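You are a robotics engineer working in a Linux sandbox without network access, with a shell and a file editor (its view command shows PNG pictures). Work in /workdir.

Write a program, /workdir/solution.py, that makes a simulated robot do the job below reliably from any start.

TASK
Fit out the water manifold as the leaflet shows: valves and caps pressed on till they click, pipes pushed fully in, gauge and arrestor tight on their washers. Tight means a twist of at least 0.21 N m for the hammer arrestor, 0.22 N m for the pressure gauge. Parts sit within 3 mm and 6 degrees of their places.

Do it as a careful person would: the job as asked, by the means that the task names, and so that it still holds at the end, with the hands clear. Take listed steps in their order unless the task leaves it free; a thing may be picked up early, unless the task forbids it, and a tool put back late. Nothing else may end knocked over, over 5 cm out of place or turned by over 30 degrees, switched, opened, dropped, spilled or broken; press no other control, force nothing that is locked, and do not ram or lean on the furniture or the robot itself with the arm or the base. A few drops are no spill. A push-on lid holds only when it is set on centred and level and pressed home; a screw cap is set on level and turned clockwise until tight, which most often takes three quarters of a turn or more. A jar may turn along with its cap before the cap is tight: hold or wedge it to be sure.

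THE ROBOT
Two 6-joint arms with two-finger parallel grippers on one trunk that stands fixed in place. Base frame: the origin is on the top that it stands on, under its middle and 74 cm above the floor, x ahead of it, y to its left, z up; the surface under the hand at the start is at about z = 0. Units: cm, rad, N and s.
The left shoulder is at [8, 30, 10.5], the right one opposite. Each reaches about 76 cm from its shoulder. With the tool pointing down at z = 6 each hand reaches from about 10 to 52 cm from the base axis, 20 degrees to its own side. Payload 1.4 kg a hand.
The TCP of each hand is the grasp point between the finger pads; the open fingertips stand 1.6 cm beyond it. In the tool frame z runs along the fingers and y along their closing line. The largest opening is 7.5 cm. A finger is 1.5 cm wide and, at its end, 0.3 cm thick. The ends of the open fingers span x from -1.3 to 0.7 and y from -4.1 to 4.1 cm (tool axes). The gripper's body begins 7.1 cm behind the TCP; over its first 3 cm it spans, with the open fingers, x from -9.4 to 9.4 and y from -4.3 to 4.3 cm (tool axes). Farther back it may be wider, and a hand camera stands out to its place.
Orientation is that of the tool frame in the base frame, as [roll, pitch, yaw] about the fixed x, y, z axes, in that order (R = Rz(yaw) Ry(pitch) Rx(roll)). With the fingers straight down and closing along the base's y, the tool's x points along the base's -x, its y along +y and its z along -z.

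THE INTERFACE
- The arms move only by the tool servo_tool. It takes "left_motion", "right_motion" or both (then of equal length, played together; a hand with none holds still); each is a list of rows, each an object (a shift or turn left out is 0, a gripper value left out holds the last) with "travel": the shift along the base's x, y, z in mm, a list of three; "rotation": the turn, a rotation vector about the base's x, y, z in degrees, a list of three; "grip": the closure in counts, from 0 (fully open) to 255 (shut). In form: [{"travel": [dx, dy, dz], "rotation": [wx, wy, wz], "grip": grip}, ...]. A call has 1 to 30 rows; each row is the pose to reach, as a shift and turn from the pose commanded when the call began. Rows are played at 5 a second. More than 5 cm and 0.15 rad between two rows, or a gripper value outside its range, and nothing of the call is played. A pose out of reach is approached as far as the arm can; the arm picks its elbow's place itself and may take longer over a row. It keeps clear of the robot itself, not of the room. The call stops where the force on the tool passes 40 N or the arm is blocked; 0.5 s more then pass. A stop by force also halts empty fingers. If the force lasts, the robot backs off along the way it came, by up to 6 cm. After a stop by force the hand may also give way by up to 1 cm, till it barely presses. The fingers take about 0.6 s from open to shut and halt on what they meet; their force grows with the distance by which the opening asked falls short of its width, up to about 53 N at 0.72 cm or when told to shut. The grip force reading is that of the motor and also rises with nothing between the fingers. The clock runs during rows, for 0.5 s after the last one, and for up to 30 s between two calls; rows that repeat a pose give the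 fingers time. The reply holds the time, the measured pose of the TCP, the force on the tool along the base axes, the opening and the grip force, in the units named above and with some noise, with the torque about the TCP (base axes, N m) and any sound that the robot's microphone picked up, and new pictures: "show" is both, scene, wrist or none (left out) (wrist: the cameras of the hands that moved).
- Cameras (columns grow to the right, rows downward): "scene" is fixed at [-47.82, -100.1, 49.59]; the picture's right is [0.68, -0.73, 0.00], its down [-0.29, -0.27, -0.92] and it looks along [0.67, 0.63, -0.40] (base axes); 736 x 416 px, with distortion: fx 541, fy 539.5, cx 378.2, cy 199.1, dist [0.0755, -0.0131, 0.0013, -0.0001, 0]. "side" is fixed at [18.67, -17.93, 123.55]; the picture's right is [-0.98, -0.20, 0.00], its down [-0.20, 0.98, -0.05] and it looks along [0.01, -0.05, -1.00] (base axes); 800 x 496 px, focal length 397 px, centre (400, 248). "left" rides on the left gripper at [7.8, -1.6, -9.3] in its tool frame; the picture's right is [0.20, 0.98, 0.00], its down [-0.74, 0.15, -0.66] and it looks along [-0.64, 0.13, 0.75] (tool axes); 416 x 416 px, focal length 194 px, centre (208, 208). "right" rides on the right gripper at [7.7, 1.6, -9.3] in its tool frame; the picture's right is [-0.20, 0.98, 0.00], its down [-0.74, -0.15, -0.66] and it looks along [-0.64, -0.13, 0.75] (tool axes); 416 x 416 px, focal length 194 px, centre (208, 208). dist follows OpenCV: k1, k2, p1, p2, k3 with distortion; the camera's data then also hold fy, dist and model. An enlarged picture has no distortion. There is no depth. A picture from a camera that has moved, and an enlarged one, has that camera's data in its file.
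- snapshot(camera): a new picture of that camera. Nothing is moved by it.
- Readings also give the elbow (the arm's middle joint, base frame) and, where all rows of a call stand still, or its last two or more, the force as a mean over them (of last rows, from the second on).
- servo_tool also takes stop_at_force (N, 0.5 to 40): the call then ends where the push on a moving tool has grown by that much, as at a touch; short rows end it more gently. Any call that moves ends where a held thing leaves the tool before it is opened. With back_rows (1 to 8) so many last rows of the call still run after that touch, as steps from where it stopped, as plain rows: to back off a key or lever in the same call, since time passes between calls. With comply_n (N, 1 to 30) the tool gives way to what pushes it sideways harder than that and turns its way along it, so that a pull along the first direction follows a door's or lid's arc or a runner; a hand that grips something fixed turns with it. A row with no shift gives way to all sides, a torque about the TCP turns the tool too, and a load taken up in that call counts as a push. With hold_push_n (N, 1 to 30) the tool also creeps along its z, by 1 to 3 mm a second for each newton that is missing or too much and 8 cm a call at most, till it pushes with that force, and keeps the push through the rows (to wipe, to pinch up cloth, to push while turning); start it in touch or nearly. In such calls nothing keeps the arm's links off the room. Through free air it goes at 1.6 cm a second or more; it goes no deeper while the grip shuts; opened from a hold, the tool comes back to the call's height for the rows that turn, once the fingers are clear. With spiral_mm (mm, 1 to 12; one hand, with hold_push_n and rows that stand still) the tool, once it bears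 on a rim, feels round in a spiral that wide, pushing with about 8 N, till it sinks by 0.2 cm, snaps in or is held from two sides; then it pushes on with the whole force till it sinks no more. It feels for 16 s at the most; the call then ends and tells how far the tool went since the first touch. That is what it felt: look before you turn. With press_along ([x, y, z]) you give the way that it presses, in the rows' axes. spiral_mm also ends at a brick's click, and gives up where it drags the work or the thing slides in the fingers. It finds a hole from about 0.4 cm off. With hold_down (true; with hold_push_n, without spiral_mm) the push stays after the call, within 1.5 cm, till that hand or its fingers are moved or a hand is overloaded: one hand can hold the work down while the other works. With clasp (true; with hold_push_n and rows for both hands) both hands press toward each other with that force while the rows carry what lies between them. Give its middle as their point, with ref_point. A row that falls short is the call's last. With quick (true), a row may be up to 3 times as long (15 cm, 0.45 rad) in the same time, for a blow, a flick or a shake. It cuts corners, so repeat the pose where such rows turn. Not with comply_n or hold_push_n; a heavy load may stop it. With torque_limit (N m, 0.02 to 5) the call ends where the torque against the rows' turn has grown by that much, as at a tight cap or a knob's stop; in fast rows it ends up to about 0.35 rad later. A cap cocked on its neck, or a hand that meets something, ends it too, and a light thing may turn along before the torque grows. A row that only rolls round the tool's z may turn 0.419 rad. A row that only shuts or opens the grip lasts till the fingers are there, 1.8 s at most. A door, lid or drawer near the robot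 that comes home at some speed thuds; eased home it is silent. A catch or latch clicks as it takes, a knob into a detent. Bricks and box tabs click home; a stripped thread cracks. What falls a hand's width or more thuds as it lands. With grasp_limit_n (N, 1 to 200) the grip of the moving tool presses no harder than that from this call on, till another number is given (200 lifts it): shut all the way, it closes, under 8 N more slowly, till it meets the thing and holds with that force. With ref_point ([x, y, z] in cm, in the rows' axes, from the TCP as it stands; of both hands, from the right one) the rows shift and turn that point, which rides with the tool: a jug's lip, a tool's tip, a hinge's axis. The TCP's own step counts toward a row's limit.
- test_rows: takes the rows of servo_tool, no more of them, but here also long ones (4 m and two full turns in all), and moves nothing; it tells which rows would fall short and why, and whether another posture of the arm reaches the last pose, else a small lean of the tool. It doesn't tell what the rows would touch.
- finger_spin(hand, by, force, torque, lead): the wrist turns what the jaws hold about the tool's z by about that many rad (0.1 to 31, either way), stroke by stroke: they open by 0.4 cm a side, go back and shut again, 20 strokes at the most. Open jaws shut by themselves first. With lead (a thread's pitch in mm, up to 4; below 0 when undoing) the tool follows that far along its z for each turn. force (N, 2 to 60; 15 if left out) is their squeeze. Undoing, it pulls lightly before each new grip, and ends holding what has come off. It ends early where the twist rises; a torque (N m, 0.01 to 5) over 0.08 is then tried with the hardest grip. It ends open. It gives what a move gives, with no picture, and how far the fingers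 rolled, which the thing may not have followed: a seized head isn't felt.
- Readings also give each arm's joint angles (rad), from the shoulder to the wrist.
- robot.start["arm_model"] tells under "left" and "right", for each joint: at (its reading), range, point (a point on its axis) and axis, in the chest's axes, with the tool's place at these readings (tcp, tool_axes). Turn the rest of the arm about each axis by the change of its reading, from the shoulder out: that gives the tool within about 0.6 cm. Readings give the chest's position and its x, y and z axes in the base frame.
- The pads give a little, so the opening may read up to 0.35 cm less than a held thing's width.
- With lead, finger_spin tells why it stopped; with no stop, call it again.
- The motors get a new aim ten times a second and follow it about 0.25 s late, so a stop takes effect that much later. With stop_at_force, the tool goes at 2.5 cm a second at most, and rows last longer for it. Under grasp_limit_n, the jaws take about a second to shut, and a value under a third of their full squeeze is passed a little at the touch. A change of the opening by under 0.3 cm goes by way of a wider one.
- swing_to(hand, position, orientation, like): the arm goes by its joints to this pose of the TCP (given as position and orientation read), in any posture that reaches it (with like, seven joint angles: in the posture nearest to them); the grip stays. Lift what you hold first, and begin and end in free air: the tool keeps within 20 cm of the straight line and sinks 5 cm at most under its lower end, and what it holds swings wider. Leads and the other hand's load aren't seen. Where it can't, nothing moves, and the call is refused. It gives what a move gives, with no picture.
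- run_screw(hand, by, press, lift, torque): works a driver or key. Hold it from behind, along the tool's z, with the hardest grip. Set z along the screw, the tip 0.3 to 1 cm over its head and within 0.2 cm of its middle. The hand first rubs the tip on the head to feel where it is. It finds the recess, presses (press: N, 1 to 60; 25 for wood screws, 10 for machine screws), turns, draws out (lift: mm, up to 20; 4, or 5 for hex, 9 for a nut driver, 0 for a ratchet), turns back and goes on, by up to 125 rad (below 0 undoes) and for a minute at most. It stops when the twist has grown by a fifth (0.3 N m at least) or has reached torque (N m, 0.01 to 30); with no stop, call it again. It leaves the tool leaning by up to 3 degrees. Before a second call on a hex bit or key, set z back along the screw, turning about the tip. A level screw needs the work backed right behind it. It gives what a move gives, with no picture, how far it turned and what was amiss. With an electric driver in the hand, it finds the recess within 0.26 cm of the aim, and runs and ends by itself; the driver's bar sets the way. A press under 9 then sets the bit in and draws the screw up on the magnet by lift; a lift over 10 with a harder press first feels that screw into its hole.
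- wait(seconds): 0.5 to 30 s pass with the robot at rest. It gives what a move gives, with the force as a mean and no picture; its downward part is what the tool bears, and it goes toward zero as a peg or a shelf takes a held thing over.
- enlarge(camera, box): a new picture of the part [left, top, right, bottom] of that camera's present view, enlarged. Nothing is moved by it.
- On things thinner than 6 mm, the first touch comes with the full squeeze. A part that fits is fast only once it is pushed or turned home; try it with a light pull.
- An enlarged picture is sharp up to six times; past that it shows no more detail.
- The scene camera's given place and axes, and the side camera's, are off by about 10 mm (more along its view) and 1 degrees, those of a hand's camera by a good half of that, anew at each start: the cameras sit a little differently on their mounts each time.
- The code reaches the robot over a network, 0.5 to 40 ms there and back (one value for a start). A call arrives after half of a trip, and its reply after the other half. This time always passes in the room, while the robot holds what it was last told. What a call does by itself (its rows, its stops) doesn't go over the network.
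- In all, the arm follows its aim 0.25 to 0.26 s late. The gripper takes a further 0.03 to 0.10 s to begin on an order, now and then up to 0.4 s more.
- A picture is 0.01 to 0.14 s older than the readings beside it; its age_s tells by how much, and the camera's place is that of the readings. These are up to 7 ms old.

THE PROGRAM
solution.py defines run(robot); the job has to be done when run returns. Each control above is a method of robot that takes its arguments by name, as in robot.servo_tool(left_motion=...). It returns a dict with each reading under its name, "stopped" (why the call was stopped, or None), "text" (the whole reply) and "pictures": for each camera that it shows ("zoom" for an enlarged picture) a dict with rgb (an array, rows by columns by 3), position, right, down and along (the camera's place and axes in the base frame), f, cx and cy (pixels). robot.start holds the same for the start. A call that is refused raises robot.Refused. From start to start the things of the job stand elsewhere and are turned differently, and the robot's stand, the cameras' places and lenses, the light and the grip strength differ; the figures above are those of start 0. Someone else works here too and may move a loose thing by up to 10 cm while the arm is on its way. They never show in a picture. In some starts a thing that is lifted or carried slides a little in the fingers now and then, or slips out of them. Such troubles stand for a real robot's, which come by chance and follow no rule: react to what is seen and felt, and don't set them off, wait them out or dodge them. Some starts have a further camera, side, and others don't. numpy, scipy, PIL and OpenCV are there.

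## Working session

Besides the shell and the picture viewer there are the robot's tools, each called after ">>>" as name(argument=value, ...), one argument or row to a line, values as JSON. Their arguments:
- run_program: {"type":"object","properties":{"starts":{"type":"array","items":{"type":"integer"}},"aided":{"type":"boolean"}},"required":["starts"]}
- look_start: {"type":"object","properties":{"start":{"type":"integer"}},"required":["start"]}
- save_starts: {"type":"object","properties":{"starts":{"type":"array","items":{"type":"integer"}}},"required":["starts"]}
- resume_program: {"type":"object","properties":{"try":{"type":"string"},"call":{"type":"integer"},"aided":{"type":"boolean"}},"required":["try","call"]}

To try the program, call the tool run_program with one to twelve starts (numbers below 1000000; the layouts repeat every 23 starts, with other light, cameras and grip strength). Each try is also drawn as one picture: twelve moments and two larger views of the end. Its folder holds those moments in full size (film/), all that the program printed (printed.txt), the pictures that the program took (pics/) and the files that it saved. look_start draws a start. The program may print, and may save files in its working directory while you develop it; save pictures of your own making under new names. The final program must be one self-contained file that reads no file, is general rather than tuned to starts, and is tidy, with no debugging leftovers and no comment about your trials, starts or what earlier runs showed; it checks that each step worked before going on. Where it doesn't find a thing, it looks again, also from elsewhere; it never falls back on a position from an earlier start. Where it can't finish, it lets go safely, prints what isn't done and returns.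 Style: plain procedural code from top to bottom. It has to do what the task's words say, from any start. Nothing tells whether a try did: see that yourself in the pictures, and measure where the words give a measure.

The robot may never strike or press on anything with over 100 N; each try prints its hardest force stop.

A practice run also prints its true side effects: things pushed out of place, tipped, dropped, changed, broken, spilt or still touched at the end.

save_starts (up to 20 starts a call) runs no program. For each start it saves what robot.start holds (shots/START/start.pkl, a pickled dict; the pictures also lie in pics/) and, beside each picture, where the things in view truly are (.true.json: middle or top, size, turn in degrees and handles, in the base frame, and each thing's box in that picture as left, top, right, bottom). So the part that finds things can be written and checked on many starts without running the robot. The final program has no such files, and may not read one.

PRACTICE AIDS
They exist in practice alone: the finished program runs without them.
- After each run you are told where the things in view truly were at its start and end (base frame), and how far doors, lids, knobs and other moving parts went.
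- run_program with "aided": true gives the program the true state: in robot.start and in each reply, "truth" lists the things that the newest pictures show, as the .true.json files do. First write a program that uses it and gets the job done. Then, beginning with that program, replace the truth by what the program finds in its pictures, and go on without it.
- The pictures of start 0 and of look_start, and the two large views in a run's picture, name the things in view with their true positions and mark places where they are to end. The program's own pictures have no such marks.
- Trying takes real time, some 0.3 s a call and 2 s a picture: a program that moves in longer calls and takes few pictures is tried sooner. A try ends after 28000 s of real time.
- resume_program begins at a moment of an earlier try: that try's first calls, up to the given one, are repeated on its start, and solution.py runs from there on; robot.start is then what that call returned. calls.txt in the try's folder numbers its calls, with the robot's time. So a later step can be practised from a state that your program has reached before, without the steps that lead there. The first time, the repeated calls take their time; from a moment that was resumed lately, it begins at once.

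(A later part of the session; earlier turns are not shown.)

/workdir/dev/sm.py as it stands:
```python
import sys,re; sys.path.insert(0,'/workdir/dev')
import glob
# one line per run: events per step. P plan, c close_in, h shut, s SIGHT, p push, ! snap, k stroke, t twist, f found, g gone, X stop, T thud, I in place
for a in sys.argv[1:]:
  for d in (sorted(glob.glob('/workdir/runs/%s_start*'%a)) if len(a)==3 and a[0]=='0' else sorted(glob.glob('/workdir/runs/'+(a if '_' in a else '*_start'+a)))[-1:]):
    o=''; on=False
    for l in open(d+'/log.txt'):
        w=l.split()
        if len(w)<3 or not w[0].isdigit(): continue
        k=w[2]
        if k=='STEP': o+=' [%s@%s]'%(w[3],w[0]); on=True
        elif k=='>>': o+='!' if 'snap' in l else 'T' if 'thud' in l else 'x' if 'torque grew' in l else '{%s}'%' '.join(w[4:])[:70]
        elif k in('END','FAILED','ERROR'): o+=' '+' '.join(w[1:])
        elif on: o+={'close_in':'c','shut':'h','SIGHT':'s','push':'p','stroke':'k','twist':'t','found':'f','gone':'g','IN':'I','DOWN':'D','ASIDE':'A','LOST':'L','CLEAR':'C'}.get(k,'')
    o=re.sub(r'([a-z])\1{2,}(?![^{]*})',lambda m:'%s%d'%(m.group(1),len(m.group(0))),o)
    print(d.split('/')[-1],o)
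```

>>> run_program(
  starts=[116,117,118,121,122,123,124,125,126,127,129,134],
)

```text
start 116: the program ran to its end; ended at 1396 s after 1493 calls; force stops 0; side effects: none; picture: runs/035_start116/film.png
truly, at the start (base frame, cm): red tee handle middle [24.1, 20.0, 0.9], turned 167.0 degrees; red pipe middle [11.0, 3.4, 0.8], turned -111.0 degrees; red tee handle middle [39.1, -32.1, 0.9], turned -13.0 degrees; red pipe middle [13.5, -4.6, 0.8], turned -62.0 degrees; blue tee handle middle [40.1, 4.6, 0.9], turned -109.0 degrees; blue pipe middle [37.5, 13.9, 0.8], turned -126.0 degrees; blue tee handle middle [48.5, -4.6, 0.9], turned -71.0 degrees; blue pipe middle [18.4, -10.8, 0.8], turned -88.0 degrees; fiber washer middle [21.0, -63.4, 1.8], turned -90.0 degrees; fiber washer middle [20.9, -69.6, 1.8], turned -93.0 degrees; stop valve middle [29.8, -69.0, 3.4], turned 52.0 degrees; stop valve middle [43.2, -74.7, 3.4], turned 124.0 degrees; stop valve middle [21.7, -39.2, 3.4], turned 119.0 degrees; stop valve middle [44.0, -42.8, 3.4], turned -152.0 degrees; blanking cap middle [45.2, -54.7, 1.4], turned 15.0 degrees; blanking cap middle [39.8, -20.7, 1.4], turned 153.0 degrees
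truly, at the end (base frame, cm): red tee handle middle [30.0, -26.1, 11.9], turned 90.0 degrees; red pipe middle [24.1, -26.1, 9.0], turned -91.0 degrees; red tee handle middle [30.0, -15.3, 11.9], turned -90.0 degrees; red pipe middle [24.1, -15.3, 9.0], turned -90.0 degrees; blue tee handle middle [30.0, -39.3, 11.9], turned -90.0 degrees; blue pipe middle [24.1, -39.3, 9.0], turned 90.0 degrees; blue tee handle middle [30.0, -33.9, 11.9], turned -90.0 degrees; blue pipe middle [24.0, -33.9, 9.0], turned 90.0 degrees; fiber washer middle [30.0, -51.5, 5.6], turned -120.0 degrees; fiber washer middle [30.0, -8.5, 5.6], turned 87.0 degrees; stop valve middle [28.8, -33.9, 8.8], turned -90.0 degrees; stop valve middle [28.8, -39.3, 8.8], turned -90.0 degrees; stop valve middle [28.8, -26.1, 8.8], turned -90.0 degrees; stop valve middle [28.8, -15.3, 8.8], turned -90.0 degrees; blanking cap middle [30.0, -44.7, 6.8], turned 165.0 degrees; blanking cap middle [30.0, -20.7, 6.8], turned 153.0 degrees

start 117: the program ran to its end; ended at 1251 s after 1409 calls; force stops 0; side effects: none; picture: runs/035_start117/film.png
truly, at the start (base frame, cm): red tee handle middle [36.5, -3.6, 0.9], turned -74.0 degrees; red pipe middle [35.6, 7.2, 0.8], turned -68.0 degrees; red tee handle middle [47.8, -3.7, 0.9], turned -123.0 degrees; red pipe middle [24.5, 5.5, 1.8], turned -90.0 degrees; blue tee handle middle [28.4, 21.7, 0.9], turned -54.0 degrees; blue pipe middle [23.8, 11.5, 1.8], turned -90.0 degrees; blue tee handle middle [34.3, 17.6, 0.9], turned 125.0 degrees; blue pipe middle [13.3, -1.4, 0.8], turned -85.0 degrees; fiber washer middle [21.0, -63.4, 1.8], turned -90.0 degrees; fiber washer middle [21.0, -69.6, 1.8], turned -90.0 degrees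; stop valve middle [36.9, -38.0, 3.4], turned 170.0 degrees; stop valve middle [9.4, -62.6, 3.4], turned -133.0 degrees; stop valve middle [23.6, -42.9, 3.4], turned 103.0 degrees; stop valve middle [37.9, -54.0, 3.4], turned -174.0 degrees; blanking cap middle [14.7, -42.2, 1.4], turned 120.0 degrees; blanking cap middle [17.4, -51.7, 1.4], turned -101.0 degrees
truly, at the end (base frame, cm): red tee handle middle [30.0, -26.1, 11.9], turned 90.0 degrees; red pipe middle [24.1, -15.3, 9.0], turned -91.0 degrees; red tee handle middle [30.0, -15.3, 11.9], turned 90.0 degrees; red pipe middle [24.1, -26.1, 9.0], turned -90.0 degrees; blue tee handle middle [30.0, -39.3, 11.9], turned 90.0 degrees; blue pipe middle [24.1, -33.9, 9.0], turned -90.0 degrees; blue tee handle middle [30.0, -33.9, 11.9], turned 90.0 degrees; blue pipe middle [24.0, -39.3, 9.0], turned 91.0 degrees; fiber washer middle [30.0, -8.5, 5.6], turned -33.0 degrees; fiber washer middle [29.9, -51.5, 5.6], turned -134.0 degrees; stop valve middle [28.8, -26.1, 8.8], turned -90.0 degrees; stop valve middle [28.8, -15.3, 8.8], turned -90.0 degrees; stop valve middle [28.8, -33.9, 8.8], turned -90.0 degrees; stop valve middle [28.8, -39.3, 8.8], turned -90.0 degrees; blanking cap middle [30.0, -44.7, 6.8], turned -136.0 degrees; blanking cap middle [30.0, -20.7, 6.8], turned -10.0 degrees

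start 118: the program ran to its end; ended at 1486 s after 1748 calls; force stops 0; side effects: none; picture: runs/035_start118/film.png
truly, at the start (base frame, cm): red tee handle middle [37.7, -14.8, 0.9], turned 174.0 degrees; red pipe middle [32.5, 18.3, 0.8], turned -92.0 degrees; red tee handle middle [50.1, -30.1, 0.9], turned 39.0 degrees; red pipe middle [24.5, 5.5, 1.8], turned -90.0 degrees; blue tee handle middle [16.2, -20.1, 0.9], turned -95.0 degrees; blue pipe middle [35.1, 4.1, 0.8], turned -91.0 degrees; blue tee handle middle [22.9, -23.3, 0.9], turned -157.0 degrees; blue pipe middle [25.7, -3.0, 0.8], turned 102.0 degrees; fiber washer middle [21.0, -63.6, 1.8], turned -93.0 degrees; fiber washer middle [20.7, -69.5, 1.8], turned -93.0 degrees; stop valve middle [31.5, -60.8, 3.4], turned 168.0 degrees; stop valve middle [22.0, -46.2, 3.4], turned 122.0 degrees; stop valve middle [14.8, -64.4, 3.4], turned 30.0 degrees; stop valve middle [37.9, -71.5, 3.4], turned -138.0 degrees; blanking cap middle [37.4, -36.1, 1.4], turned -149.0 degrees; blanking cap middle [49.6, -59.6, 1.4], turned -123.0 degrees
truly, at the end (base frame, cm): red tee handle middle [30.0, -15.3, 11.9], turned 90.0 degrees; red pipe middle [24.1, -26.1, 9.0], turned -92.0 degrees; red tee handle middle [30.0, -26.1, 11.9], turned 90.0 degrees; red pipe middle [24.0, -15.3, 9.0], turned -91.0 degrees; blue tee handle middle [30.0, -39.3, 11.9], turned 90.0 degrees; blue pipe middle [24.0, -33.9, 9.0], turned 89.0 degrees; blue tee handle middle [30.0, -33.9, 11.9], turned -90.0 degrees; blue pipe middle [24.1, -39.3, 9.0], turned 87.0 degrees; fiber washer middle [30.0, -51.5, 5.6], turned -62.0 degrees; stop valve middle [28.8, -15.3, 8.8], turned -90.0 degrees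; stop valve middle [28.8, -26.1, 8.8], turned -90.0 degrees; stop valve middle [28.8, -33.9, 8.8], turned -90.0 degrees; stop valve middle [28.8, -39.3, 8.8], turned -90.0 degrees; blanking cap middle [30.0, -20.7, 6.8], turned -105.0 degrees; blanking cap middle [30.0, -44.7, 6.8], turned 47.0 degrees; hammer arrestor middle [30.0, -8.5, 10.3], turned -116.0 degrees

start 121: the program ran to its end; ended at 1679 s after 2196 calls; force stops 0; side effects: none; picture: runs/035_start121/film.png
truly, at the start (base frame, cm): red tee handle middle [8.9, 13.3, 0.9], turned 171.0 degrees; red pipe middle [19.5, 8.5, 1.8], turned -90.0 degrees; red tee handle middle [32.7, 5.7, 0.9], turned -85.0 degrees; red pipe middle [19.5, 0.5, 1.8], turned -90.0 degrees; blue tee handle middle [29.0, -2.3, 0.9], turned 22.0 degrees; blue pipe middle [19.5, 4.5, 1.8], turned -90.0 degrees; blue tee handle middle [25.8, 16.3, 0.9], turned -70.0 degrees; blue pipe middle [19.8, -7.7, 0.8], turned 87.0 degrees; fiber washer middle [16.0, -68.4, 1.8], turned -90.0 degrees; fiber washer middle [16.0, -74.6, 1.8], turned -90.0 degrees; stop valve middle [42.1, -79.3, 3.4], turned 156.0 degrees; stop valve middle [42.3, -45.1, 3.4], turned -12.0 degrees; stop valve middle [41.7, -68.0, 3.4], turned 180.0 degrees; stop valve middle [22.3, -88.7, 3.4], turned -176.0 degrees; blanking cap middle [10.8, -61.6, 1.4], turned 51.0 degrees; blanking cap middle [33.3, -33.1, 1.4], turned -160.0 degrees
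truly, at the end (base frame, cm): red tee handle middle [25.0, -31.1, 11.9], turned 89.0 degrees; red pipe middle [19.1, -31.1, 9.0], turned -88.0 degrees; red tee handle middle [25.0, -20.3, 11.9], turned -90.0 degrees; red pipe middle [19.0, -20.3, 9.0], turned -91.0 degrees; blue tee handle middle [25.0, -38.9, 11.9], turned -90.0 degrees; blue pipe middle [19.1, -38.9, 9.0], turned -90.0 degrees; blue tee handle middle [25.0, -44.3, 11.9], turned 90.0 degrees; blue pipe middle [19.0, -44.3, 9.0], turned 86.0 degrees; fiber washer middle [25.0, -13.5, 5.6], turned 72.0 degrees; fiber washer middle [25.0, -56.5, 5.6], turned 30.0 degrees; stop valve middle [23.8, -44.3, 8.8], turned -90.0 degrees; stop valve middle [23.8, -20.3, 8.8], turned -90.0 degrees; stop valve middle [23.8, -31.1, 8.8], turned -90.0 degrees; stop valve middle [23.8, -38.9, 8.8], turned -90.0 degrees; blanking cap middle [25.0, -49.7, 6.8], turned 172.0 degrees; blanking cap middle [25.0, -25.7, 6.8], turned -145.0 degrees

start 122: the program ran to its end; ended at 1364 s after 1360 calls; force stops 0; side effects: none; picture: runs/035_start122/film.png
truly, at the start (base frame, cm): red tee handle middle [44.8, 12.5, 0.9], turned 125.0 degrees; red pipe middle [12.7, 11.0, 0.8], turned -94.0 degrees; red tee handle middle [11.4, 16.6, 0.9], turned 64.0 degrees; red pipe middle [12.4, -7.5, 0.8], turned -56.0 degrees; blue tee handle middle [41.5, 21.4, 0.9], turned -24.0 degrees; blue pipe middle [24.5, 9.5, 1.8], turned -90.0 degrees; blue tee handle middle [47.3, 6.1, 0.9], turned -172.0 degrees; blue pipe middle [14.1, 1.6, 0.8], turned -66.0 degrees; fiber washer middle [20.9, -63.7, 1.8], turned -95.0 degrees; fiber washer middle [20.9, -69.7, 1.8], turned -87.0 degrees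; stop valve middle [49.3, -73.9, 3.4], turned 104.0 degrees; stop valve middle [43.6, -44.9, 3.4], turned 83.0 degrees; stop valve middle [37.1, -70.9, 3.4], turned -116.0 degrees; stop valve middle [32.8, -56.5, 3.4], turned 174.0 degrees; blanking cap middle [20.5, -17.2, 1.4], turned -164.0 degrees; blanking cap middle [39.5, -49.9, 1.4], turned 150.0 degrees
truly, at the end (base frame, cm): red tee handle middle [30.0, -26.1, 11.9], turned 90.0 degrees; red pipe middle [24.1, -26.1, 9.0], turned 90.0 degrees; red tee handle middle [30.0, -15.3, 11.9], turned -89.0 degrees; red pipe middle [24.1, -15.3, 9.0], turned -90.0 degrees; blue tee handle middle [30.0, -39.3, 11.9], turned 90.0 degrees; blue pipe middle [24.0, -33.9, 9.0], turned -90.0 degrees; blue tee handle middle [30.0, -33.9, 11.9], turned 90.0 degrees; blue pipe middle [24.0, -39.3, 9.0], turned -90.0 degrees; fiber washer middle [30.0, -8.5, 5.6], turned 40.0 degrees; fiber washer middle [30.0, -51.5, 5.6], turned -11.0 degrees; stop valve middle [28.8, -39.3, 8.8], turned -90.0 degrees; stop valve middle [28.8, -33.9, 8.8], turned -90.0 degrees; stop valve middle [28.8, -26.1, 8.8], turned -90.0 degrees; stop valve middle [28.8, -15.3, 8.8], turned -90.0 degrees; blanking cap middle [30.0, -44.7, 6.8], turned 151.0 degrees; blanking cap middle [30.0, -20.7, 6.8], turned -134.0 degrees

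start 123: the program ran to its end; ended at 1397 s after 1370 calls; force stops 0; side effects: none; picture: runs/035_start123/film.png
truly, at the start (base frame, cm): red tee handle middle [42.7, 16.8, 0.9], turned 129.0 degrees; red pipe middle [12.1, 3.0, 0.8], turned -125.0 degrees; red tee handle middle [32.3, -0.2, 0.9], turned -101.0 degrees; red pipe middle [16.7, -6.3, 0.8], turned -67.0 degrees; blue tee handle middle [46.4, -20.2, 0.9], turned 54.0 degrees; blue pipe middle [23.8, 5.5, 1.8], turned -88.0 degrees; blue tee handle middle [25.3, 27.5, 0.9], turned 156.0 degrees; blue pipe middle [24.5, 1.5, 1.8], turned -90.0 degrees; fiber washer middle [21.0, -63.4, 1.8], turned -90.0 degrees; fiber washer middle [21.0, -69.6, 1.8], turned -90.0 degrees; stop valve middle [30.6, -57.2, 3.4], turned -103.0 degrees; stop valve middle [30.4, -75.3, 3.4], turned 79.0 degrees; stop valve middle [39.7, -52.7, 3.4], turned 61.0 degrees; stop valve middle [2.6, -59.7, 3.4], turned 102.0 degrees; blanking cap middle [22.4, -56.7, 1.4], turned -166.0 degrees; blanking cap middle [36.5, -36.4, 1.4], turned 158.0 degrees
truly, at the end (base frame, cm): red tee handle middle [30.0, -26.1, 11.9], turned 90.0 degrees; red pipe middle [24.1, -26.0, 9.0], turned 90.0 degrees; red tee handle middle [30.0, -15.3, 11.9], turned -90.0 degrees; red pipe middle [24.1, -15.3, 9.0], turned -91.0 degrees; blue tee handle middle [30.0, -33.9, 11.9], turned 90.0 degrees; blue pipe middle [24.1, -39.3, 9.0], turned -91.0 degrees; blue tee handle middle [30.0, -39.3, 11.9], turned -91.0 degrees; blue pipe middle [24.1, -33.9, 9.0], turned -90.0 degrees; fiber washer middle [30.0, -8.5, 5.6], turned 30.0 degrees; fiber washer middle [30.0, -51.5, 5.6], turned 15.0 degrees;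 stop valve middle [28.8, -26.1, 8.8], turned -91.0 degrees; stop valve middle [28.8, -39.3, 8.8], turned -91.0 degrees; stop valve middle [28.8, -33.9, 8.8], turned -90.0 degrees; stop valve middle [28.8, -15.3, 8.8], turned -90.0 degrees; blanking cap middle [30.0, -44.7, 6.8], turned 14.0 degrees; blanking cap middle [30.0, -20.7, 6.8], turned 173.0 degrees

start 124: the program ran to its end; ended at 1997 s after 1789 calls; force stops 0; side effects: none; picture: runs/035_start124/film.png
truly, at the start (base frame, cm): red tee handle middle [26.5, 3.6, 0.9], turned 159.0 degrees; red pipe middle [19.5, 9.4, 0.8], turned -30.0 degrees; red tee handle middle [26.6, 14.9, 0.9], turned 60.0 degrees; red pipe middle [13.4, 0.0, 1.8], turned -45.0 degrees; blue tee handle middle [39.5, -8.4, 0.9], turned -154.0 degrees; blue pipe middle [10.6, 2.8, 1.8], turned -45.0 degrees; blue tee handle middle [30.1, 19.5, 0.9], turned -68.0 degrees; blue pipe middle [8.2, -12.8, 0.8], turned -27.0 degrees; fiber washer middle [59.7, -51.2, 1.8], turned -45.0 degrees; fiber washer middle [64.4, -55.9, 1.7], turned -45.0 degrees; stop valve middle [43.7, -36.4, 3.4], turned -175.0 degrees; stop valve middle [56.9, -45.8, 3.4], turned 150.0 degrees; stop valve middle [46.2, -11.5, 3.4], turned 59.0 degrees; stop valve middle [57.4, -20.4, 3.4], turned -157.0 degrees; blanking cap middle [42.2, -48.5, 1.4], turned -87.0 degrees; blanking cap middle [64.9, -47.4, 1.4], turned -40.0 degrees
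truly, at the end (base frame, cm): red tee handle middle [32.0, -10.8, 11.9], turned 135.0 degrees; red pipe middle [27.8, -15.0, 9.0], turned -45.0 degrees; red tee handle middle [39.7, -18.5, 11.9], turned -45.0 degrees; red pipe middle [35.4, -22.7, 9.0], turned -45.0 degrees; blue tee handle middle [45.1, -24.0, 11.9], turned -45.0 degrees; blue pipe middle [44.8, -32.0, 9.0], turned -45.0 degrees; blue tee handle middle [49.0, -27.8, 11.9], turned 135.0 degrees; blue pipe middle [41.0, -28.2, 9.0], turned -45.0 degrees; fiber washer middle [27.2, -6.1, 5.6], turned -16.0 degrees; fiber washer middle [57.6, -36.4, 5.6], turned -15.0 degrees; stop valve middle [38.8, -19.3, 8.8], turned -45.0 degrees; stop valve middle [31.2, -11.7, 8.8], turned -45.0 degrees; stop valve middle [44.3, -24.8, 8.8], turned -45.0 degrees; stop valve middle [48.2, -28.6, 8.8], turned -45.0 degrees; blanking cap middle [52.8, -31.6, 6.8], turned -117.0 degrees; blanking cap middle [35.9, -14.6, 6.8], turned 170.0 degrees

start 125: the program ran to its end; ended at 1287 s after 1149 calls; force stops 0; side effects: none; picture: runs/035_start125/film.png
truly, at the start (base frame, cm): red tee handle middle [46.7, -33.8, 0.9], turned -133.0 degrees; red pipe middle [13.9, 10.4, 0.8], turned -82.0 degrees; red tee handle middle [40.3, 23.3, 0.9], turned 29.0 degrees; red pipe middle [24.5, 5.5, 1.8], turned -90.0 degrees; blue tee handle middle [17.6, -6.6, 0.9], turned 58.0 degrees; blue pipe middle [24.5, 9.5, 1.8], turned -90.0 degrees; blue tee handle middle [39.0, -6.3, 0.9], turned 41.0 degrees; blue pipe middle [35.6, 0.4, 0.8], turned -81.0 degrees; fiber washer middle [21.0, -63.4, 1.8], turned -90.0 degrees; fiber washer middle [21.0, -69.6, 1.8], turned -90.0 degrees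; stop valve middle [39.0, -74.3, 3.4], turned -99.0 degrees; stop valve middle [13.2, -71.0, 3.4], turned -22.0 degrees; stop valve middle [47.0, -49.7, 3.4], turned 172.0 degrees; stop valve middle [21.6, -50.8, 3.4], turned 133.0 degrees; blanking cap middle [38.3, -49.3, 1.4], turned -30.0 degrees; blanking cap middle [28.2, -59.2, 1.4], turned -36.0 degrees
truly, at the end (base frame, cm): red tee handle middle [30.0, -15.3, 11.9], turned -90.0 degrees; red pipe middle [24.1, -26.1, 9.0], turned -91.0 degrees; red tee handle middle [30.0, -26.1, 11.9], turned -90.0 degrees; red pipe middle [24.1, -15.3, 9.0], turned -91.0 degrees; blue tee handle middle [30.0, -39.3, 11.9], turned -90.0 degrees; blue pipe middle [24.0, -39.3, 9.0], turned -90.0 degrees; blue tee handle middle [30.0, -33.9, 11.9], turned 90.0 degrees; blue pipe middle [24.1, -33.9, 9.0], turned -90.0 degrees; stop valve middle [28.8, -33.9, 8.8], turned -90.0 degrees; stop valve middle [28.8, -39.3, 8.8], turned -90.0 degrees; stop valve middle [28.8, -26.1, 8.8], turned -90.0 degrees; stop valve middle [28.8, -15.3, 8.8], turned -90.0 degrees; blanking cap middle [30.0, -44.7, 6.8], turned 15.0 degrees; blanking cap middle [30.0, -20.7, 6.8], turned 83.0 degrees; hammer arrestor middle [30.0, -8.5, 10.3], turned -149.0 degrees; pressure gauge middle [30.0, -51.5, 8.1], turned -97.0 degrees

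start 126: the program ran to its end; ended at 1247 s after 1180 calls; force stops 0; side effects: none; picture: runs/035_start126/film.png
truly, at the start (base frame, cm): red tee handle middle [53.6, -3.7, 0.9], turned 133.0 degrees; red pipe middle [12.4, 7.8, 0.8], turned -108.0 degrees; red tee handle middle [34.9, 6.8, 0.9], turned -18.0 degrees; red pipe middle [24.5, 5.5, 1.8], turned -90.0 degrees; blue tee handle middle [39.2, -6.5, 0.9], turned -82.0 degrees; blue pipe middle [34.7, 11.6, 0.8], turned -89.0 degrees; blue tee handle middle [47.6, 2.8, 0.9], turned 60.0 degrees; blue pipe middle [16.7, -8.8, 0.8], turned -78.0 degrees; fiber washer middle [21.0, -63.4, 1.8], turned -90.0 degrees; fiber washer middle [21.0, -69.6, 1.8], turned -90.0 degrees; stop valve middle [35.6, -26.4, 3.4], turned -36.0 degrees; stop valve middle [3.7, -54.2, 3.4], turned -74.0 degrees; stop valve middle [36.1, -39.5, 3.4], turned -148.0 degrees; stop valve middle [17.9, -81.7, 3.4], turned 20.0 degrees; blanking cap middle [31.2, -61.7, 1.4], turned 20.0 degrees; blanking cap middle [43.8, -30.2, 1.4], turned -41.0 degrees
truly, at the end (base frame, cm): red tee handle middle [30.0, -26.1, 11.9], turned 91.0 degrees; red pipe middle [24.0, -26.1, 9.0], turned 91.0 degrees; red tee handle middle [30.0, -15.3, 11.9], turned -90.0 degrees; red pipe middle [24.1, -15.3, 9.0], turned -91.0 degrees; blue tee handle middle [30.0, -33.9, 11.9], turned 90.0 degrees; blue pipe middle [24.1, -39.3, 9.0], turned -90.0 degrees; blue tee handle middle [30.0, -39.3, 11.9], turned -89.0 degrees; blue pipe middle [24.0, -33.9, 9.0], turned -90.0 degrees; fiber washer middle [30.0, -51.5, 5.6], turned -120.0 degrees; stop valve middle [28.8, -33.9, 8.8], turned -90.0 degrees; stop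 valve middle [28.8, -26.1, 8.8], turned -90.0 degrees; stop valve middle [28.8, -15.3, 8.8], turned -90.0 degrees; stop valve middle [28.8, -39.3, 8.8], turned -90.0 degrees; blanking cap middle [30.0, -44.7, 6.8], turned 80.0 degrees; blanking cap middle [30.0, -20.7, 6.8], turned -23.0 degrees; hammer arrestor middle [30.0, -8.5, 10.3], turned 23.0 degrees

start 127: the program ran to its end; ended at 1358 s after 1633 calls; force stops 0; side effects: none; picture: runs/035_start127/film.png
truly, at the start (base frame, cm): red tee handle middle [35.0, -3.2, 0.9], turned 122.0 degrees; red pipe middle [37.8, 3.1, 0.8], turned -70.0 degrees; red tee handle middle [41.2, -11.5, 0.9], turned -34.0 degrees; red pipe middle [10.5, -6.2, 0.8], turned -90.0 degrees; blue tee handle middle [16.3, 12.0, 0.9], turned 143.0 degrees; blue pipe middle [24.5, 9.5, 1.8], turned -90.0 degrees; blue tee handle middle [47.3, 9.9, 0.9], turned 161.0 degrees; blue pipe middle [24.0, -3.7, 0.8], turned 93.0 degrees; fiber washer middle [20.9, -63.4, 1.8], turned -94.0 degrees; fiber washer middle [21.0, -69.6, 1.8], turned -90.0 degrees; stop valve middle [37.4, -51.8, 3.4], turned 78.0 degrees; stop valve middle [18.0, -57.1, 3.4], turned -43.0 degrees; stop valve middle [49.9, -69.2, 3.4], turned 45.0 degrees; stop valve middle [28.9, -61.6, 3.4], turned -120.0 degrees; blanking cap middle [21.3, -33.0, 1.4], turned -62.0 degrees; blanking cap middle [19.1, -46.4, 1.4], turned 100.0 degrees
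truly, at the end (base frame, cm): red tee handle middle [30.0, -26.1, 11.9], turned 90.0 degrees; red pipe middle [24.0, -15.3, 9.0], turned -91.0 degrees; red tee handle middle [30.0, -15.3, 11.9], turned -90.0 degrees; red pipe middle [24.0, -26.1, 9.0], turned -91.0 degrees; blue tee handle middle [30.0, -33.9, 11.9], turned 90.0 degrees; blue pipe middle [24.0, -33.9, 9.0], turned -90.0 degrees; blue tee handle middle [30.0, -39.3, 11.9], turned -90.0 degrees; blue pipe middle [24.0, -39.3, 9.0], turned 92.0 degrees; fiber washer middle [30.0, -8.5, 5.6], turned 12.0 degrees; fiber washer middle [30.0, -51.5, 5.6], turned 0.0 degrees; stop valve middle [28.8, -33.9, 8.8], turned -90.0 degrees; stop valve middle [28.8, -26.1, 8.8], turned -90.0 degrees; stop valve middle [28.8, -39.3, 8.8], turned -90.0 degrees; stop valve middle [28.8, -15.3, 8.8], turned -90.0 degrees; blanking cap middle [30.0, -44.7, 6.8], turned 59.0 degrees; blanking cap middle [30.0, -20.7, 6.8], turned -155.0 degrees

start 129: the program ran to its end; ended at 1474 s after 1597 calls; force stops 0; side effects: none; picture: runs/035_start129/film.png
truly, at the start (base frame, cm): red tee handle middle [36.6, 2.9, 0.9], turned -167.0 degrees; red pipe middle [33.5, 16.7, 0.8], turned -117.0 degrees; red tee handle middle [10.9, 20.0, 0.9], turned 93.0 degrees; red pipe middle [20.6, -2.6, 0.8], turned -100.0 degrees; blue tee handle middle [11.1, 12.3, 0.9], turned 126.0 degrees; blue pipe middle [24.5, 9.5, 1.8], turned -90.0 degrees; blue tee handle middle [41.8, -14.2, 0.9], turned 179.0 degrees; blue pipe middle [15.9, -7.8, 0.8], turned -77.0 degrees; fiber washer middle [21.0, -63.4, 1.8], turned -90.0 degrees; fiber washer middle [21.0, -69.6, 1.8], turned -90.0 degrees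; stop valve middle [18.1, -36.0, 3.4], turned -91.0 degrees; stop valve middle [11.6, -50.5, 3.4], turned -82.0 degrees; stop valve middle [33.2, -77.8, 3.4], turned 95.0 degrees; stop valve middle [39.5, -62.8, 3.4], turned -138.0 degrees; blanking cap middle [14.5, -44.3, 1.4], turned -66.0 degrees; blanking cap middle [38.9, -56.2, 1.4], turned -30.0 degrees
truly, at the end (base frame, cm): red tee handle middle [30.0, -15.3, 11.9], turned 90.0 degrees; red pipe middle [24.1, -26.1, 9.0], turned -92.0 degrees; red tee handle middle [30.0, -26.1, 11.9], turned 90.0 degrees; red pipe middle [24.1, -15.3, 9.0], turned -90.0 degrees; blue tee handle middle [30.0, -39.3, 11.9], turned -90.0 degrees; blue pipe middle [24.0, -39.3, 9.0], turned -90.0 degrees; blue tee handle middle [30.0, -33.9, 11.9], turned 90.0 degrees; blue pipe middle [24.0, -33.9, 9.0], turned -90.0 degrees; fiber washer middle [30.0, -51.5, 5.6], turned 1.0 degrees; stop valve middle [28.8, -33.9, 8.8], turned -90.0 degrees; stop valve middle [28.8, -15.3, 8.8], turned -90.0 degrees; stop valve middle [28.8, -39.3, 8.8], turned -90.0 degrees; stop valve middle [28.8, -26.1, 8.8], turned -90.0 degrees; blanking cap middle [30.0, -20.7, 6.8], turned -21.0 degrees; blanking cap middle [30.0, -44.7, 6.8], turned -12.0 degrees; hammer arrestor middle [30.0, -8.5, 10.3], turned 51.0 degrees

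start 134: the program ran to its end; ended at 1866 s after 1593 calls; force stops 0; side effects: none; picture: runs/035_start134/film.png
truly, at the start (base frame, cm): red tee handle middle [15.5, 14.0, 0.9], turned 57.0 degrees; red pipe middle [21.3, 9.1, 0.8], turned -53.0 degrees; red tee handle middle [27.0, -16.4, 0.9], turned 117.0 degrees; red pipe middle [13.4, 0.0, 1.8], turned -45.0 degrees; blue tee handle middle [21.0, -12.6, 0.9], turned 1.0 degrees; blue pipe middle [10.6, 2.8, 1.8], turned -45.0 degrees; blue tee handle middle [45.2, 3.4, 0.9], turned 100.0 degrees; blue pipe middle [24.1, 3.2, 0.8], turned -27.0 degrees; fiber washer middle [59.7, -51.2, 1.8], turned -45.0 degrees; fiber washer middle [64.1, -55.6, 1.8], turned -45.0 degrees; stop valve middle [76.8, -37.1, 3.4], turned 178.0 degrees; stop valve middle [34.8, -32.0, 3.4], turned -164.0 degrees; stop valve middle [60.3, -59.9, 3.4], turned -144.0 degrees; stop valve middle [53.8, -19.0, 3.4], turned 104.0 degrees; blanking cap middle [38.7, -4.5, 1.4], turned -48.0 degrees; blanking cap middle [48.7, -54.5, 1.4], turned 103.0 degrees
truly, at the end (base frame, cm): red tee handle middle [39.7, -18.5, 11.9], turned -44.0 degrees; red pipe middle [35.5, -22.7, 9.0], turned -45.0 degrees; red tee handle middle [32.0, -10.9, 11.9], turned 134.0 degrees; red pipe middle [27.8, -15.0, 9.0], turned -46.0 degrees; blue tee handle middle [49.0, -27.8, 11.9], turned 135.0 degrees; blue pipe middle [44.8, -32.0, 9.0], turned -46.0 degrees; blue tee handle middle [45.1, -24.0, 11.9], turned 135.0 degrees; blue pipe middle [41.0, -28.2, 9.0], turned -46.0 degrees; fiber washer middle [27.2, -6.1, 5.6], turned -30.0 degrees; stop valve middle [48.1, -28.6, 8.8], turned -45.0 degrees;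 stop valve middle [31.2, -11.7, 8.8], turned -46.0 degrees; stop valve middle [44.3, -24.8, 8.8], turned -45.0 degrees; stop valve middle [38.8, -19.3, 8.8], turned -45.0 degrees; blanking cap middle [35.9, -14.6, 6.8], turned -78.0 degrees; blanking cap middle [52.8, -31.6, 6.8], turned 132.0 degrees; hammer arrestor middle [27.2, -6.0, 10.3], turned -88.0 degrees
```

```bash
cd /workdir && python dev/sm.py 035 | sed -E 's/( [0-9.]+ ERROR travel)+/ E/g; s/hand out of reach, approached as far as the arm can: row [0-9]+ \(row [0-9]*/OOR/g' | cut -c1-900; for s in runs/035_*; do echo $s $(cat $s/printed.txt | head -3); done
```

```text
035_start116  [0@225]chssp3sI [1@275]chssp3sI [2@307]chssk6xkt4I [3@379]chssk6xkttI [4@460]chs3p!psI [5@491]cchssp!psI [6@523]chssp!psI [7@552]chss!psI [8@589]chD [8@609]chssp!psI [9@643]cchD [9@667]chss!psI [10@700]chspspsp3sI [11@940]cchspsp3sI [12@1058]chspsp3sI [13@1156]chD [13@1217]chspspsp3sI [14@1274]chssp5sI [15@1303]chssp5sI [16@1334]chs3p5sI [17@1367]chs13AD [17@1440]cchssp5sI 1395.5 END 136.203
035_start117  [0@191]chssp3sI [1@236]chssp3sI [2@305]chs3k6xkttI [3@395]chssk5xkt3kxkt3xkttI [4@489]chssp!psI [5@536]chssp!psI [6@586]chs3p!psI [7@630]chss!psI [8@656]chssp!psI [9@687] [9@701]chssp!psI [10@733]chspspsp3sI [11@893]chspsp3sI [12@956]chspsp3sI [13@1068]chspspspsp3sI [14@1135]cchssp5sI [15@1192]chD [15@1220]chs3p5sI [16@1267]chssp5sI [17@1301]chD [17@1344]chssp5sI 1250.6 END 132.201
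035_start118  [0@228]chssp3sI [1@290]cchssp3sI [2@327]chssk5xkt3kxkt5I [3@428]chssk5xkttkxkt4I [4@495]CchD [4@584]chssp!psI [5@615]chssp!psI [6@646]chssp!psI [7@697]chssp!psI [8@728]chD [8@759]chssp!psI [9@791] [9@801]chssp!psI [10@832]chspspspsp3sI [11@1011]CchD [11@1205]chspsp5sI [12@1282]f [12@1370] [12@1395]chspspspsp3sI [13@1445]chspspspsp4sI [14@1521]CchD [14@1551]chssp5sI [15@1596]chssp5sI [16@1625]chssp5sI [17@1680]chs3p4sI 1486.2 END 181.986
035_start121  E [0@245]gcchssp3sI [1@338]c3hssp3sI [2@379]chssk5xkt3kxkt3I [3@501]chssk5xkttkxkttI [4@566]chsspp!psI [5@634]f4 [5@643]cchssp!psI [6@674]chssp!psI [7@706]chD [7@731]chs3p!psI [8@761]chD [8@786] [8@796]chssp!psI [9@828]cchD [9@859]chssp!psI [10@886]chspspsp3sI [11@1098]fch EAD [11@1244]ch EAD [11@1390]ch EAD [11@1427]chD [11@1459]chspspspsp3sI [12@1570]chspsp4sp4sp5sI [13@1725]f [13@1916]chspspspsp3sI [14@1999]cchssp5sI [15@2047]chs4p5sI [16@2109]chssp5sI [17@2151]chssp5sI 1678.7 END 255.496
035_start122  [0@239]chssp3sI [1@306]chssp3sI [2@335]chs3k5xkt3kxkt6I [3@419]chssk6xkttI [4@478]chssp!psI [5@510]chssp!psI [6@545]chss!psI [7@571]chssp!psI [8@600]chD [8@618]chss!psI [9@650]c3hD [9@681]chss!psI [10@708]chspspspsp4sI [11@841]chspspsp3sI [12@921]cchspspsp3sI [13@1034]chspspsp3sI [14@1123]chssp5sI [15@1172]chssp5sI [16@1208]f [16@1224]chssp5sI [17@1258]chD [17@1300]chssp5sI 1364.0 END 126.431
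035_start123  [0@238]chssp3sI [1@278]chssp3sI [2@312]cchs3k7xkt3I [3@396]cchssk5xkttkxkttI [4@468]chs3p!psI [5@503]chssp!psI [6@535]chss!psI [7@567]chssp!psI [8@597]chD [8@620]chss!psI [9@652]chD [9@676]chssp!psI [10@705]chspspsp3sI [11@871]chspspsp3sI [12@962]chspspspsp3sI [13@1090]chspspsp3sI [14@1148]chssp6sI [15@1183]chssp6sI [16@1229]chssp5sI [17@1271]chD [17@1312]chssp5sI 1396.5 END 125.47
035_start124  [0@276]CcchD [0@324]chssp3sI [1@395]gf [1@407]ff [1@545]chD [1@585]chs4p4sI [2@668]chssk7xkt7xkttI [3@792]cchs4k8xkt3kkxkttk3xkttI [4@928] [4@953]chD [4@983]fchssp!psI [5@1021]chs3p!psI [6@1056]CchD [6@1085]chs3p!psI [7@1121]chs3!psI [8@1156]cchD [8@1181]chss!psI [9@1214]chD [9@1236]chs3!psI [10@1269]cchspspspsp3sI [11@1364]chspspsp3sI [12@1417]chspspsp3sI [13@1501]chD [13@1551]chspspsp3sI [14@1590]chs3p5sI [15@1627]chssp4sI [16@1658]chssp4sI [17@1693]chD [17@1724]chs5p5sI 1996.8 END 217.01
035_start125  [0@188]chs3p3sI [1@226]chssp3sI [2@254]chssk6xkttI [3@315]chssk6xkttI [4@380]f [4@394]chssp!psI [5@423]chssp!psI [6@449]chssp!psI [7@475]cchssp!psI [8@507]cchs3p!psI [9@552]chD [9@584]chss!psI [10@613]chspspspsp3sI [11@727]chspsp3sI [12@792]chspsp3sI [13@877]chspspspsp3sI [14@956]chssp5sI [15@987]chD [15@1034]chssp5sI [16@1078]chssp5sI [17@1110]chssp5sI 1286.8 END 122.17
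035_start126  [0@207]cchssp3sI [1@246]chssp3sI [2@273]chssk6xkt3I [3@337]f [3@344]chssk6xkt3xkttI [4@412]chssp!psI [5@440]chs3p!psI [6@471]chssp!psI [7@497]chs3!psI [8@526]chssp!psI [9@552]chD [9@578]chs3p!psI [10@609]chspspsp3sI [11@767]chspspsp3sI [12@851]chspsp3sI [13@967]chspspsp3sI [14@1024]chssp5sI [15@1055]chs5p5sI [16@1098]chssp5sI [17@1131]chs4p5sI 1247.2 END 116.6
035_start127  [0@203]chssp3sI [1@239]chssp3sI [2@275]chssk7xkt3I [3@409]chssk5xkttkxkttI [4@484]chssp!psI [5@598]chssp!psI [6@645]chssp!psI [7@685]chssp!psI [8@713]chD [8@737]chssp!psI [9@765]cchD [9@791]chssp!psI [10@819]chspspsp5sp4sI [11@1019] Ef [11@1056]chspsp6sI [12@1152]c3hspsp4sI [13@1302]chspspsp3sI [14@1372]chssp5sI [15@1436]chD [15@1466]chssp5sI [16@1496]chssp6sI [17@1534]chD [17@1578]chssp5sI 1357.5 END 144.653
035_start129  [0@240]cchssp3sI [1@280]chssp3sI [2@344]chs3kxkt3kxkttkxkttkxktkxkt3kxkttkxktkxkttkxkt3kxkttkt3xkt3I [3@469]chs3k6xkttI [4@558]chssp!psI [5@604]chssp!psI [6@636]chs3!psI [7@668] [7@688]chssp!psI [8@730]cchD [8@762]CchD [8@827]chssp!psI [9@871]chs3p!psI [10@905]chspspsp3sI [11@1046]chspspsp3sp5sI [12@1142]chspsp3sI [13@1258]chspspsp3sI [14@1305]chs3p5sI [15@1345]chD [15@1430]chssp5sI [16@1483]f [16@1510]chssp5sI [17@1545]chssp5sI 1474.1 END 142.46
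035_start134  [0@260]fchssp3sI [1@315]c4hD [1@344]cchssp3sI [2@386]chs4k6xkttI [3@472]chs3kxkt4k11xkt3kxkttk3xkttI [4@639]chssp!psI [5@676]chsspp!psI [6@713]chssp!psI [7@743]chD [7@773]chss!psI [8@805]ch EAD [8@833] [8@852]chs3!psI [9@888]chD [9@912]chD [9@953]chs3!psI [10@1004]CchD [10@1139]chspspspsp3sI [11@1199]chspspsp3sI [12@1239]chspsp3sI [13@1295]chspsp3sI [14@1346]chssp5sI [15@1407]chssp5sI [16@1458]chs3p6sI [17@1500]chD [17@1542]chssp5sI 1865.3 END 163.267
runs/035_start116
runs/035_start117
runs/035_start118
runs/035_start121
runs/035_start122
runs/035_start123
runs/035_start124
runs/035_start125
runs/035_start126
runs/035_start127
runs/035_start129
runs/035_start134
```

```bash
cd /workdir && for s in runs/035_*; do echo == $s; grep -E "stroke|twist|IN PLACE (arrestor|gauge)" $s/log.txt | grep -B3 "IN PLACE" | cut -c1-150; grep -E "thud|crack|pop|left the tool" $s/log.txt | cut -c1-160; done
```

```text
== runs/035_start116
 373  400.8   twist 0.47 0.09 [0.59 0.17 1.75 1.21 0.01 1.6 ]
 374  401.9   twist 0.45 0.09 [0.59 0.16 1.77 1.21 0.01 1.68]
 375  403.1   twist 0.49 0.09 [0.59 0.15 1.77 1.21 0.01 1.73]
 379  408.4  IN PLACE arrestor 133 0.644 0.644 0.75 [-0.01  0.03  0.   -0.01 -0.    0.17]
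--
 454  564.9  stroke 19 19 47 60 25.3 False -0.06 [-1.5 -0.1 -0.2] 5.07 9.072
 455  566.0   twist 0.32 0.09 [-0.8   0.3   1.61  1.21  0.03  0.67]
 456  567.1   twist 0.53 0.09 [-0.81  0.3   1.61  1.22  0.03  0.69]
 460  572.1  IN PLACE gauge 145 0.733 0.733 0.836 [ 0.31 -0.02 -0.   -0.01 -0.03 -0.1 ]
== runs/035_start117
 389  385.8  stroke 9 9 41 51 25.3 False -0.04 [-0.9 -1.5 -0.3] 2.7 9.576
 390  386.9   twist 0.27 0.1 [ 0.61  0.27  1.62  1.23 -0.01  0.98]
 391  388.2   twist 0.63 0.1 [ 0.61  0.26  1.63  1.23 -0.    1.02]
 395  393.8  IN PLACE arrestor 123 0.578 0.578 0.8 [-0.15 -0.28  0.   -0.01 -0.02  0.11]
--
 483  561.8  stroke 18 20 43 60 25.5 False -0.11 [-2.1  2.3  0.1] 5.09 9.015
 484  562.9   twist 0.33 0.1 [-0.77  0.34  1.56  1.22  0.    0.33]
 485  564.0   twist 0.78 0.1 [-0.77  0.34  1.56  1.22  0.    0.34]
 489  569.0  IN PLACE gauge 136 0.704 0.704 0.863 [ 0.35  0.06  0.    0.   -0.02 -0.03]
== runs/035_start118
 422  428.1   twist 0.33 0.08 [0.75 0.33 1.53 1.22 0.01 0.17]
 423  429.3   twist 0.41 0.08 [0.74 0.33 1.54 1.22 0.01 0.22]
 424  430.4   twist 0.5 0.08 [0.73 0.33 1.53 1.22 0.01 0.26]
 428  436.2  IN PLACE arrestor 163 0.48 0.48 0.814 [ 0.18 -0.14  0.   -0.    0.02  0.08]
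--
 489  603.3   twist 0.34 0.09 [-0.79  0.34  1.55  1.19  0.02  0.18]
 490  604.4   twist 0.46 0.09 [-0.8   0.34  1.56  1.19  0.01  0.22]
 491  605.5   twist 0.62 0.09 [-0.8   0.33  1.56  1.19  0.02  0.26]
 495  610.5  IN PLACE gauge 173 0.697 0.697 0.859 [ 0.3   0.09  0.    0.01 -0.03 -0.03]
== runs/035_start121
 495  425.9   twist 0.21 0.1 [ 0.75  0.12  1.81  1.26 -0.01 -0.3 ]
 496  427.1   twist 0.43 0.1 [ 0.75  0.12  1.81  1.26 -0.01 -0.27]
 497  428.2   twist 0.57 0.1 [ 0.74  0.12  1.81  1.26 -0.01 -0.24]
 501  433.4  IN PLACE arrestor 140 0.463 0.463 0.742 [ 0.25 -0.01 -0.   -0.02  0.01  0.08]
--
 560  588.9  stroke 11 11 47 52 25.3 False -0.01 [ 0.   1.1 -0.5] 5.08 9.118
 561  590.0   twist 0.3 0.09 [-1.07  0.22  1.71  1.22  0.01  1.41]
 562  591.2   twist 0.51 0.09 [-1.07  0.21  1.71  1.22  0.01  1.44]
 566  596.0  IN PLACE gauge 149 0.722 0.722 0.816 [ 0.06 -0.16 -0.   -0.03 -0.01 -0.06]
== runs/035_start122
 413  417.4   twist 0.36 0.08 [0.62 0.18 1.73 1.24 0.05 1.71]
 414  418.5   twist 0.47 0.08 [0.62 0.17 1.74 1.24 0.05 1.76]
 415  419.6   twist 0.61 0.08 [0.63 0.17 1.75 1.24 0.04 1.81]
 419  424.9  IN PLACE arrestor 126 0.622 0.622 0.803 [-0.17  0.05 -0.   -0.02 -0.01  0.11]
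--
 472  580.2  stroke 19 19 42 61 25.4 False -0.09 [-0.7  0.4 -0.1] 5.07 9.263
 473  581.3   twist 0.26 0.09 [-0.74  0.34  1.55  1.24  0.05  0.13]
 474  582.4   twist 0.53 0.09 [-0.74  0.34  1.55  1.24  0.05  0.16]
 478  587.3  IN PLACE gauge 135 0.697 0.697 0.841 [ 0.28  0.04 -0.    0.   -0.03 -0.03]
== runs/035_start123
 390  466.9   twist 0.25 0.06 [ 0.66  0.2   1.7   1.21 -0.37 -1.41]
 391  468.0   twist 0.41 0.06 [ 0.66  0.19  1.71  1.19 -0.37 -1.36]
 392  469.2   twist 0.47 0.06 [ 0.66  0.18  1.73  1.17 -0.36 -1.3 ]
 396  475.2  IN PLACE arrestor 118 0.458 0.458 0.781 [ 0.02  0.01 -0.   -0.01  0.02 -0.  ]
--
 462  657.9  stroke 20 20 53 60 25.3 False -0.08 [0.5 0.5 0.3] 5.09 9.503
 463  659.1   twist 0.38 0.08 [-0.75  0.23  1.67  1.26  0.16  1.33]
 464  660.2   twist 0.57 0.08 [-0.75  0.22  1.67  1.26  0.16  1.37]
 468  665.1  IN PLACE gauge 129 0.715 0.715 0.85 [ 0.1  -0.12  0.   -0.01 -0.03 -0.02]
== runs/035_start124
 786  686.5  stroke 0 1 3 42 25.7 False 0.17 [ 0.  -2.5  1.2] 2.69 9.804
 787  687.6   twist 0.42 0.095 [ 0.93  0.2   1.71  1.31 -0.01 -1.64]
 788  688.7   twist 0.52 0.095 [ 0.93  0.21  1.7   1.31 -0.01 -1.6 ]
 792  693.9  IN PLACE arrestor 208 0.54 0.54 0.736 [ 0.16  0.1   0.    0.01  0.   -0.01]
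--
 922 1060.2  stroke 31 31 38 51 25.8 False -0.13 [-2.8  0.8 -0.1] 5.06 8.73
 923 1061.3   twist 0.38 0.095 [-0.19  0.6   1.31  0.65 -0.29 -0.32]
 924 1062.4   twist 0.71 0.095 [-0.18  0.59  1.33  0.62 -0.27 -0.29]
 928 1067.5  IN PLACE gauge 224 0.747 0.747 0.823 [-0.08 -0.09 -0.   -0.   -0.01  0.04]
== runs/035_start125
 309  392.4  stroke 19 19 41 61 25.3 False 0.07 [-0.3  0.6 -0.9] 2.7 10.042
 310  393.5   twist 0.34 0.09 [ 0.72  0.33  1.51  1.24 -0.01  0.14]
 311  394.7   twist 0.62 0.09 [ 0.72  0.33  1.52  1.24 -0.01  0.16]
 315  400.5  IN PLACE arrestor 108 0.437 0.437 0.822 [ 0.17 -0.08 -0.    0.    0.01  0.06]
--
 374  558.6  stroke 18 18 41 60 25.3 False -0.1 [-2.1  0.7 -0.5] 5.09 9.315
 375  559.8   twist 0.32 0.09 [-0.77  0.33  1.55  1.21  0.01  0.21]
 376  560.9   twist 0.61 0.09 [-0.77  0.33  1.55  1.21  0.01  0.24]
 380  565.9  IN PLACE gauge 117 0.69 0.69 0.865 [ 0.3   0.07  0.    0.   -0.02 -0.04]
== runs/035_start126
 331  403.1   twist 0.26 0.08 [0.6  0.19 1.71 1.24 0.   1.52]
 332  404.3   twist 0.48 0.08 [0.6  0.19 1.72 1.24 0.01 1.56]
 333  405.4   twist 0.58 0.08 [0.6  0.18 1.72 1.24 0.   1.61]
 337  410.7  IN PLACE arrestor 121 0.54 0.54 0.801 [ 0.   -0.14 -0.   -0.01 -0.02  0.09]
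--
 406  583.6  stroke 19 26 49 61 26.1 False -0.07 [-0.9  0.6  0.9] 5.06 9.35
 407  584.8   twist 0.41 0.08 [-0.82  0.3   1.6   1.25 -0.03  0.78]
 408  585.9   twist 0.98 0.08 [-0.82  0.3   1.6   1.25 -0.03  0.79]
 412  590.6  IN PLACE gauge 138 0.692 0.692 0.851 [ 0.17 -0.14  0.   -0.02 -0.04 -0.09]
== runs/035_start127
 403  408.4   twist 0.26 0.1 [ 0.85  0.17  1.74  1.25 -0.01 -1.8 ]
 404  409.5   twist 0.46 0.1 [ 0.85  0.18  1.73  1.25 -0.01 -1.77]
 405  410.6   twist 0.64 0.1 [ 0.85  0.19  1.72  1.26 -0.01 -1.72]
 409  415.9  IN PLACE arrestor 115 0.567 0.567 0.811 [ 0.24 -0.02  0.    0.01  0.02  0.04]
--
 478  578.2  stroke 9 9 48 50 25.4 False 0.11 [-0.4  0.6  0. ] 5.08 9.132
 479  579.4   twist 0.36 0.08 [-0.84  0.18  1.76  1.23  0.01  1.72]
 480  580.5   twist 0.57 0.08 [-0.84  0.17  1.77  1.23  0.01  1.76]
 484  585.0  IN PLACE gauge 124 0.701 0.701 0.82 [ 0.01 -0.18  0.   -0.03 -0.01 -0.04]
== runs/035_start129
 463  488.3   twist 0.33 0.09 [-1.04  0.71  0.94  1.42 -0.33 -1.34]
 464  489.4   twist 0.45 0.09 [-1.04  0.7   0.96  1.39 -0.32 -1.29]
 465  490.5   twist 0.54 0.09 [-1.04  0.68  0.98  1.36 -0.32 -1.24]
 469  498.2  IN PLACE arrestor 141 0.368 0.368 0.83 [-0.25  0.02  0.    0.03  0.02  0.03]
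--
 552  664.2  stroke 8 8 48 49 25.4 False 0.05 [-0.5  0.   1. ] 5.07 9.574
 553  665.3   twist 0.29 0.09 [-0.87  0.16  1.76  1.24 -0.01  1.87]
 554  666.4   twist 0.53 0.09 [-0.86  0.16  1.76  1.24 -0.01  1.92]
 558  670.9  IN PLACE gauge 152 0.731 0.731 0.81 [-0.   -0.35  0.   -0.03 -0.   -0.06]
== runs/035_start134
 466  546.2  stroke 2 2 42 44 25.4 False -0.06 [-0.5 -0.4  0.3] 2.67 9.728
 467  547.4   twist 0.35 0.07 [0.69 0.19 1.71 1.28 0.03 1.73]
 468  548.5   twist 0.49 0.07 [0.69 0.19 1.72 1.28 0.03 1.76]
 472  553.7  IN PLACE arrestor 161 0.497 0.497 0.796 [-0.24  0.14  0.    0.01  0.01  0.14]
--
 632  954.5  stroke 31 31 43 47 25.9 False 0.01 [ 3.4 -0.4  1.9] 5.04 9.244
 633  955.6   twist 0.39 0.11 [-0.08  0.78  0.91  1.03  0.23  0.49]
 634  956.7   twist 0.64 0.11 [-0.08  0.79  0.89  1.05  0.25  0.53]
 639  969.5  IN PLACE gauge 172 0.764 0.764 0.833 [ 0.1  -0.01 -0.   -0.   -0.03  0.02]
```

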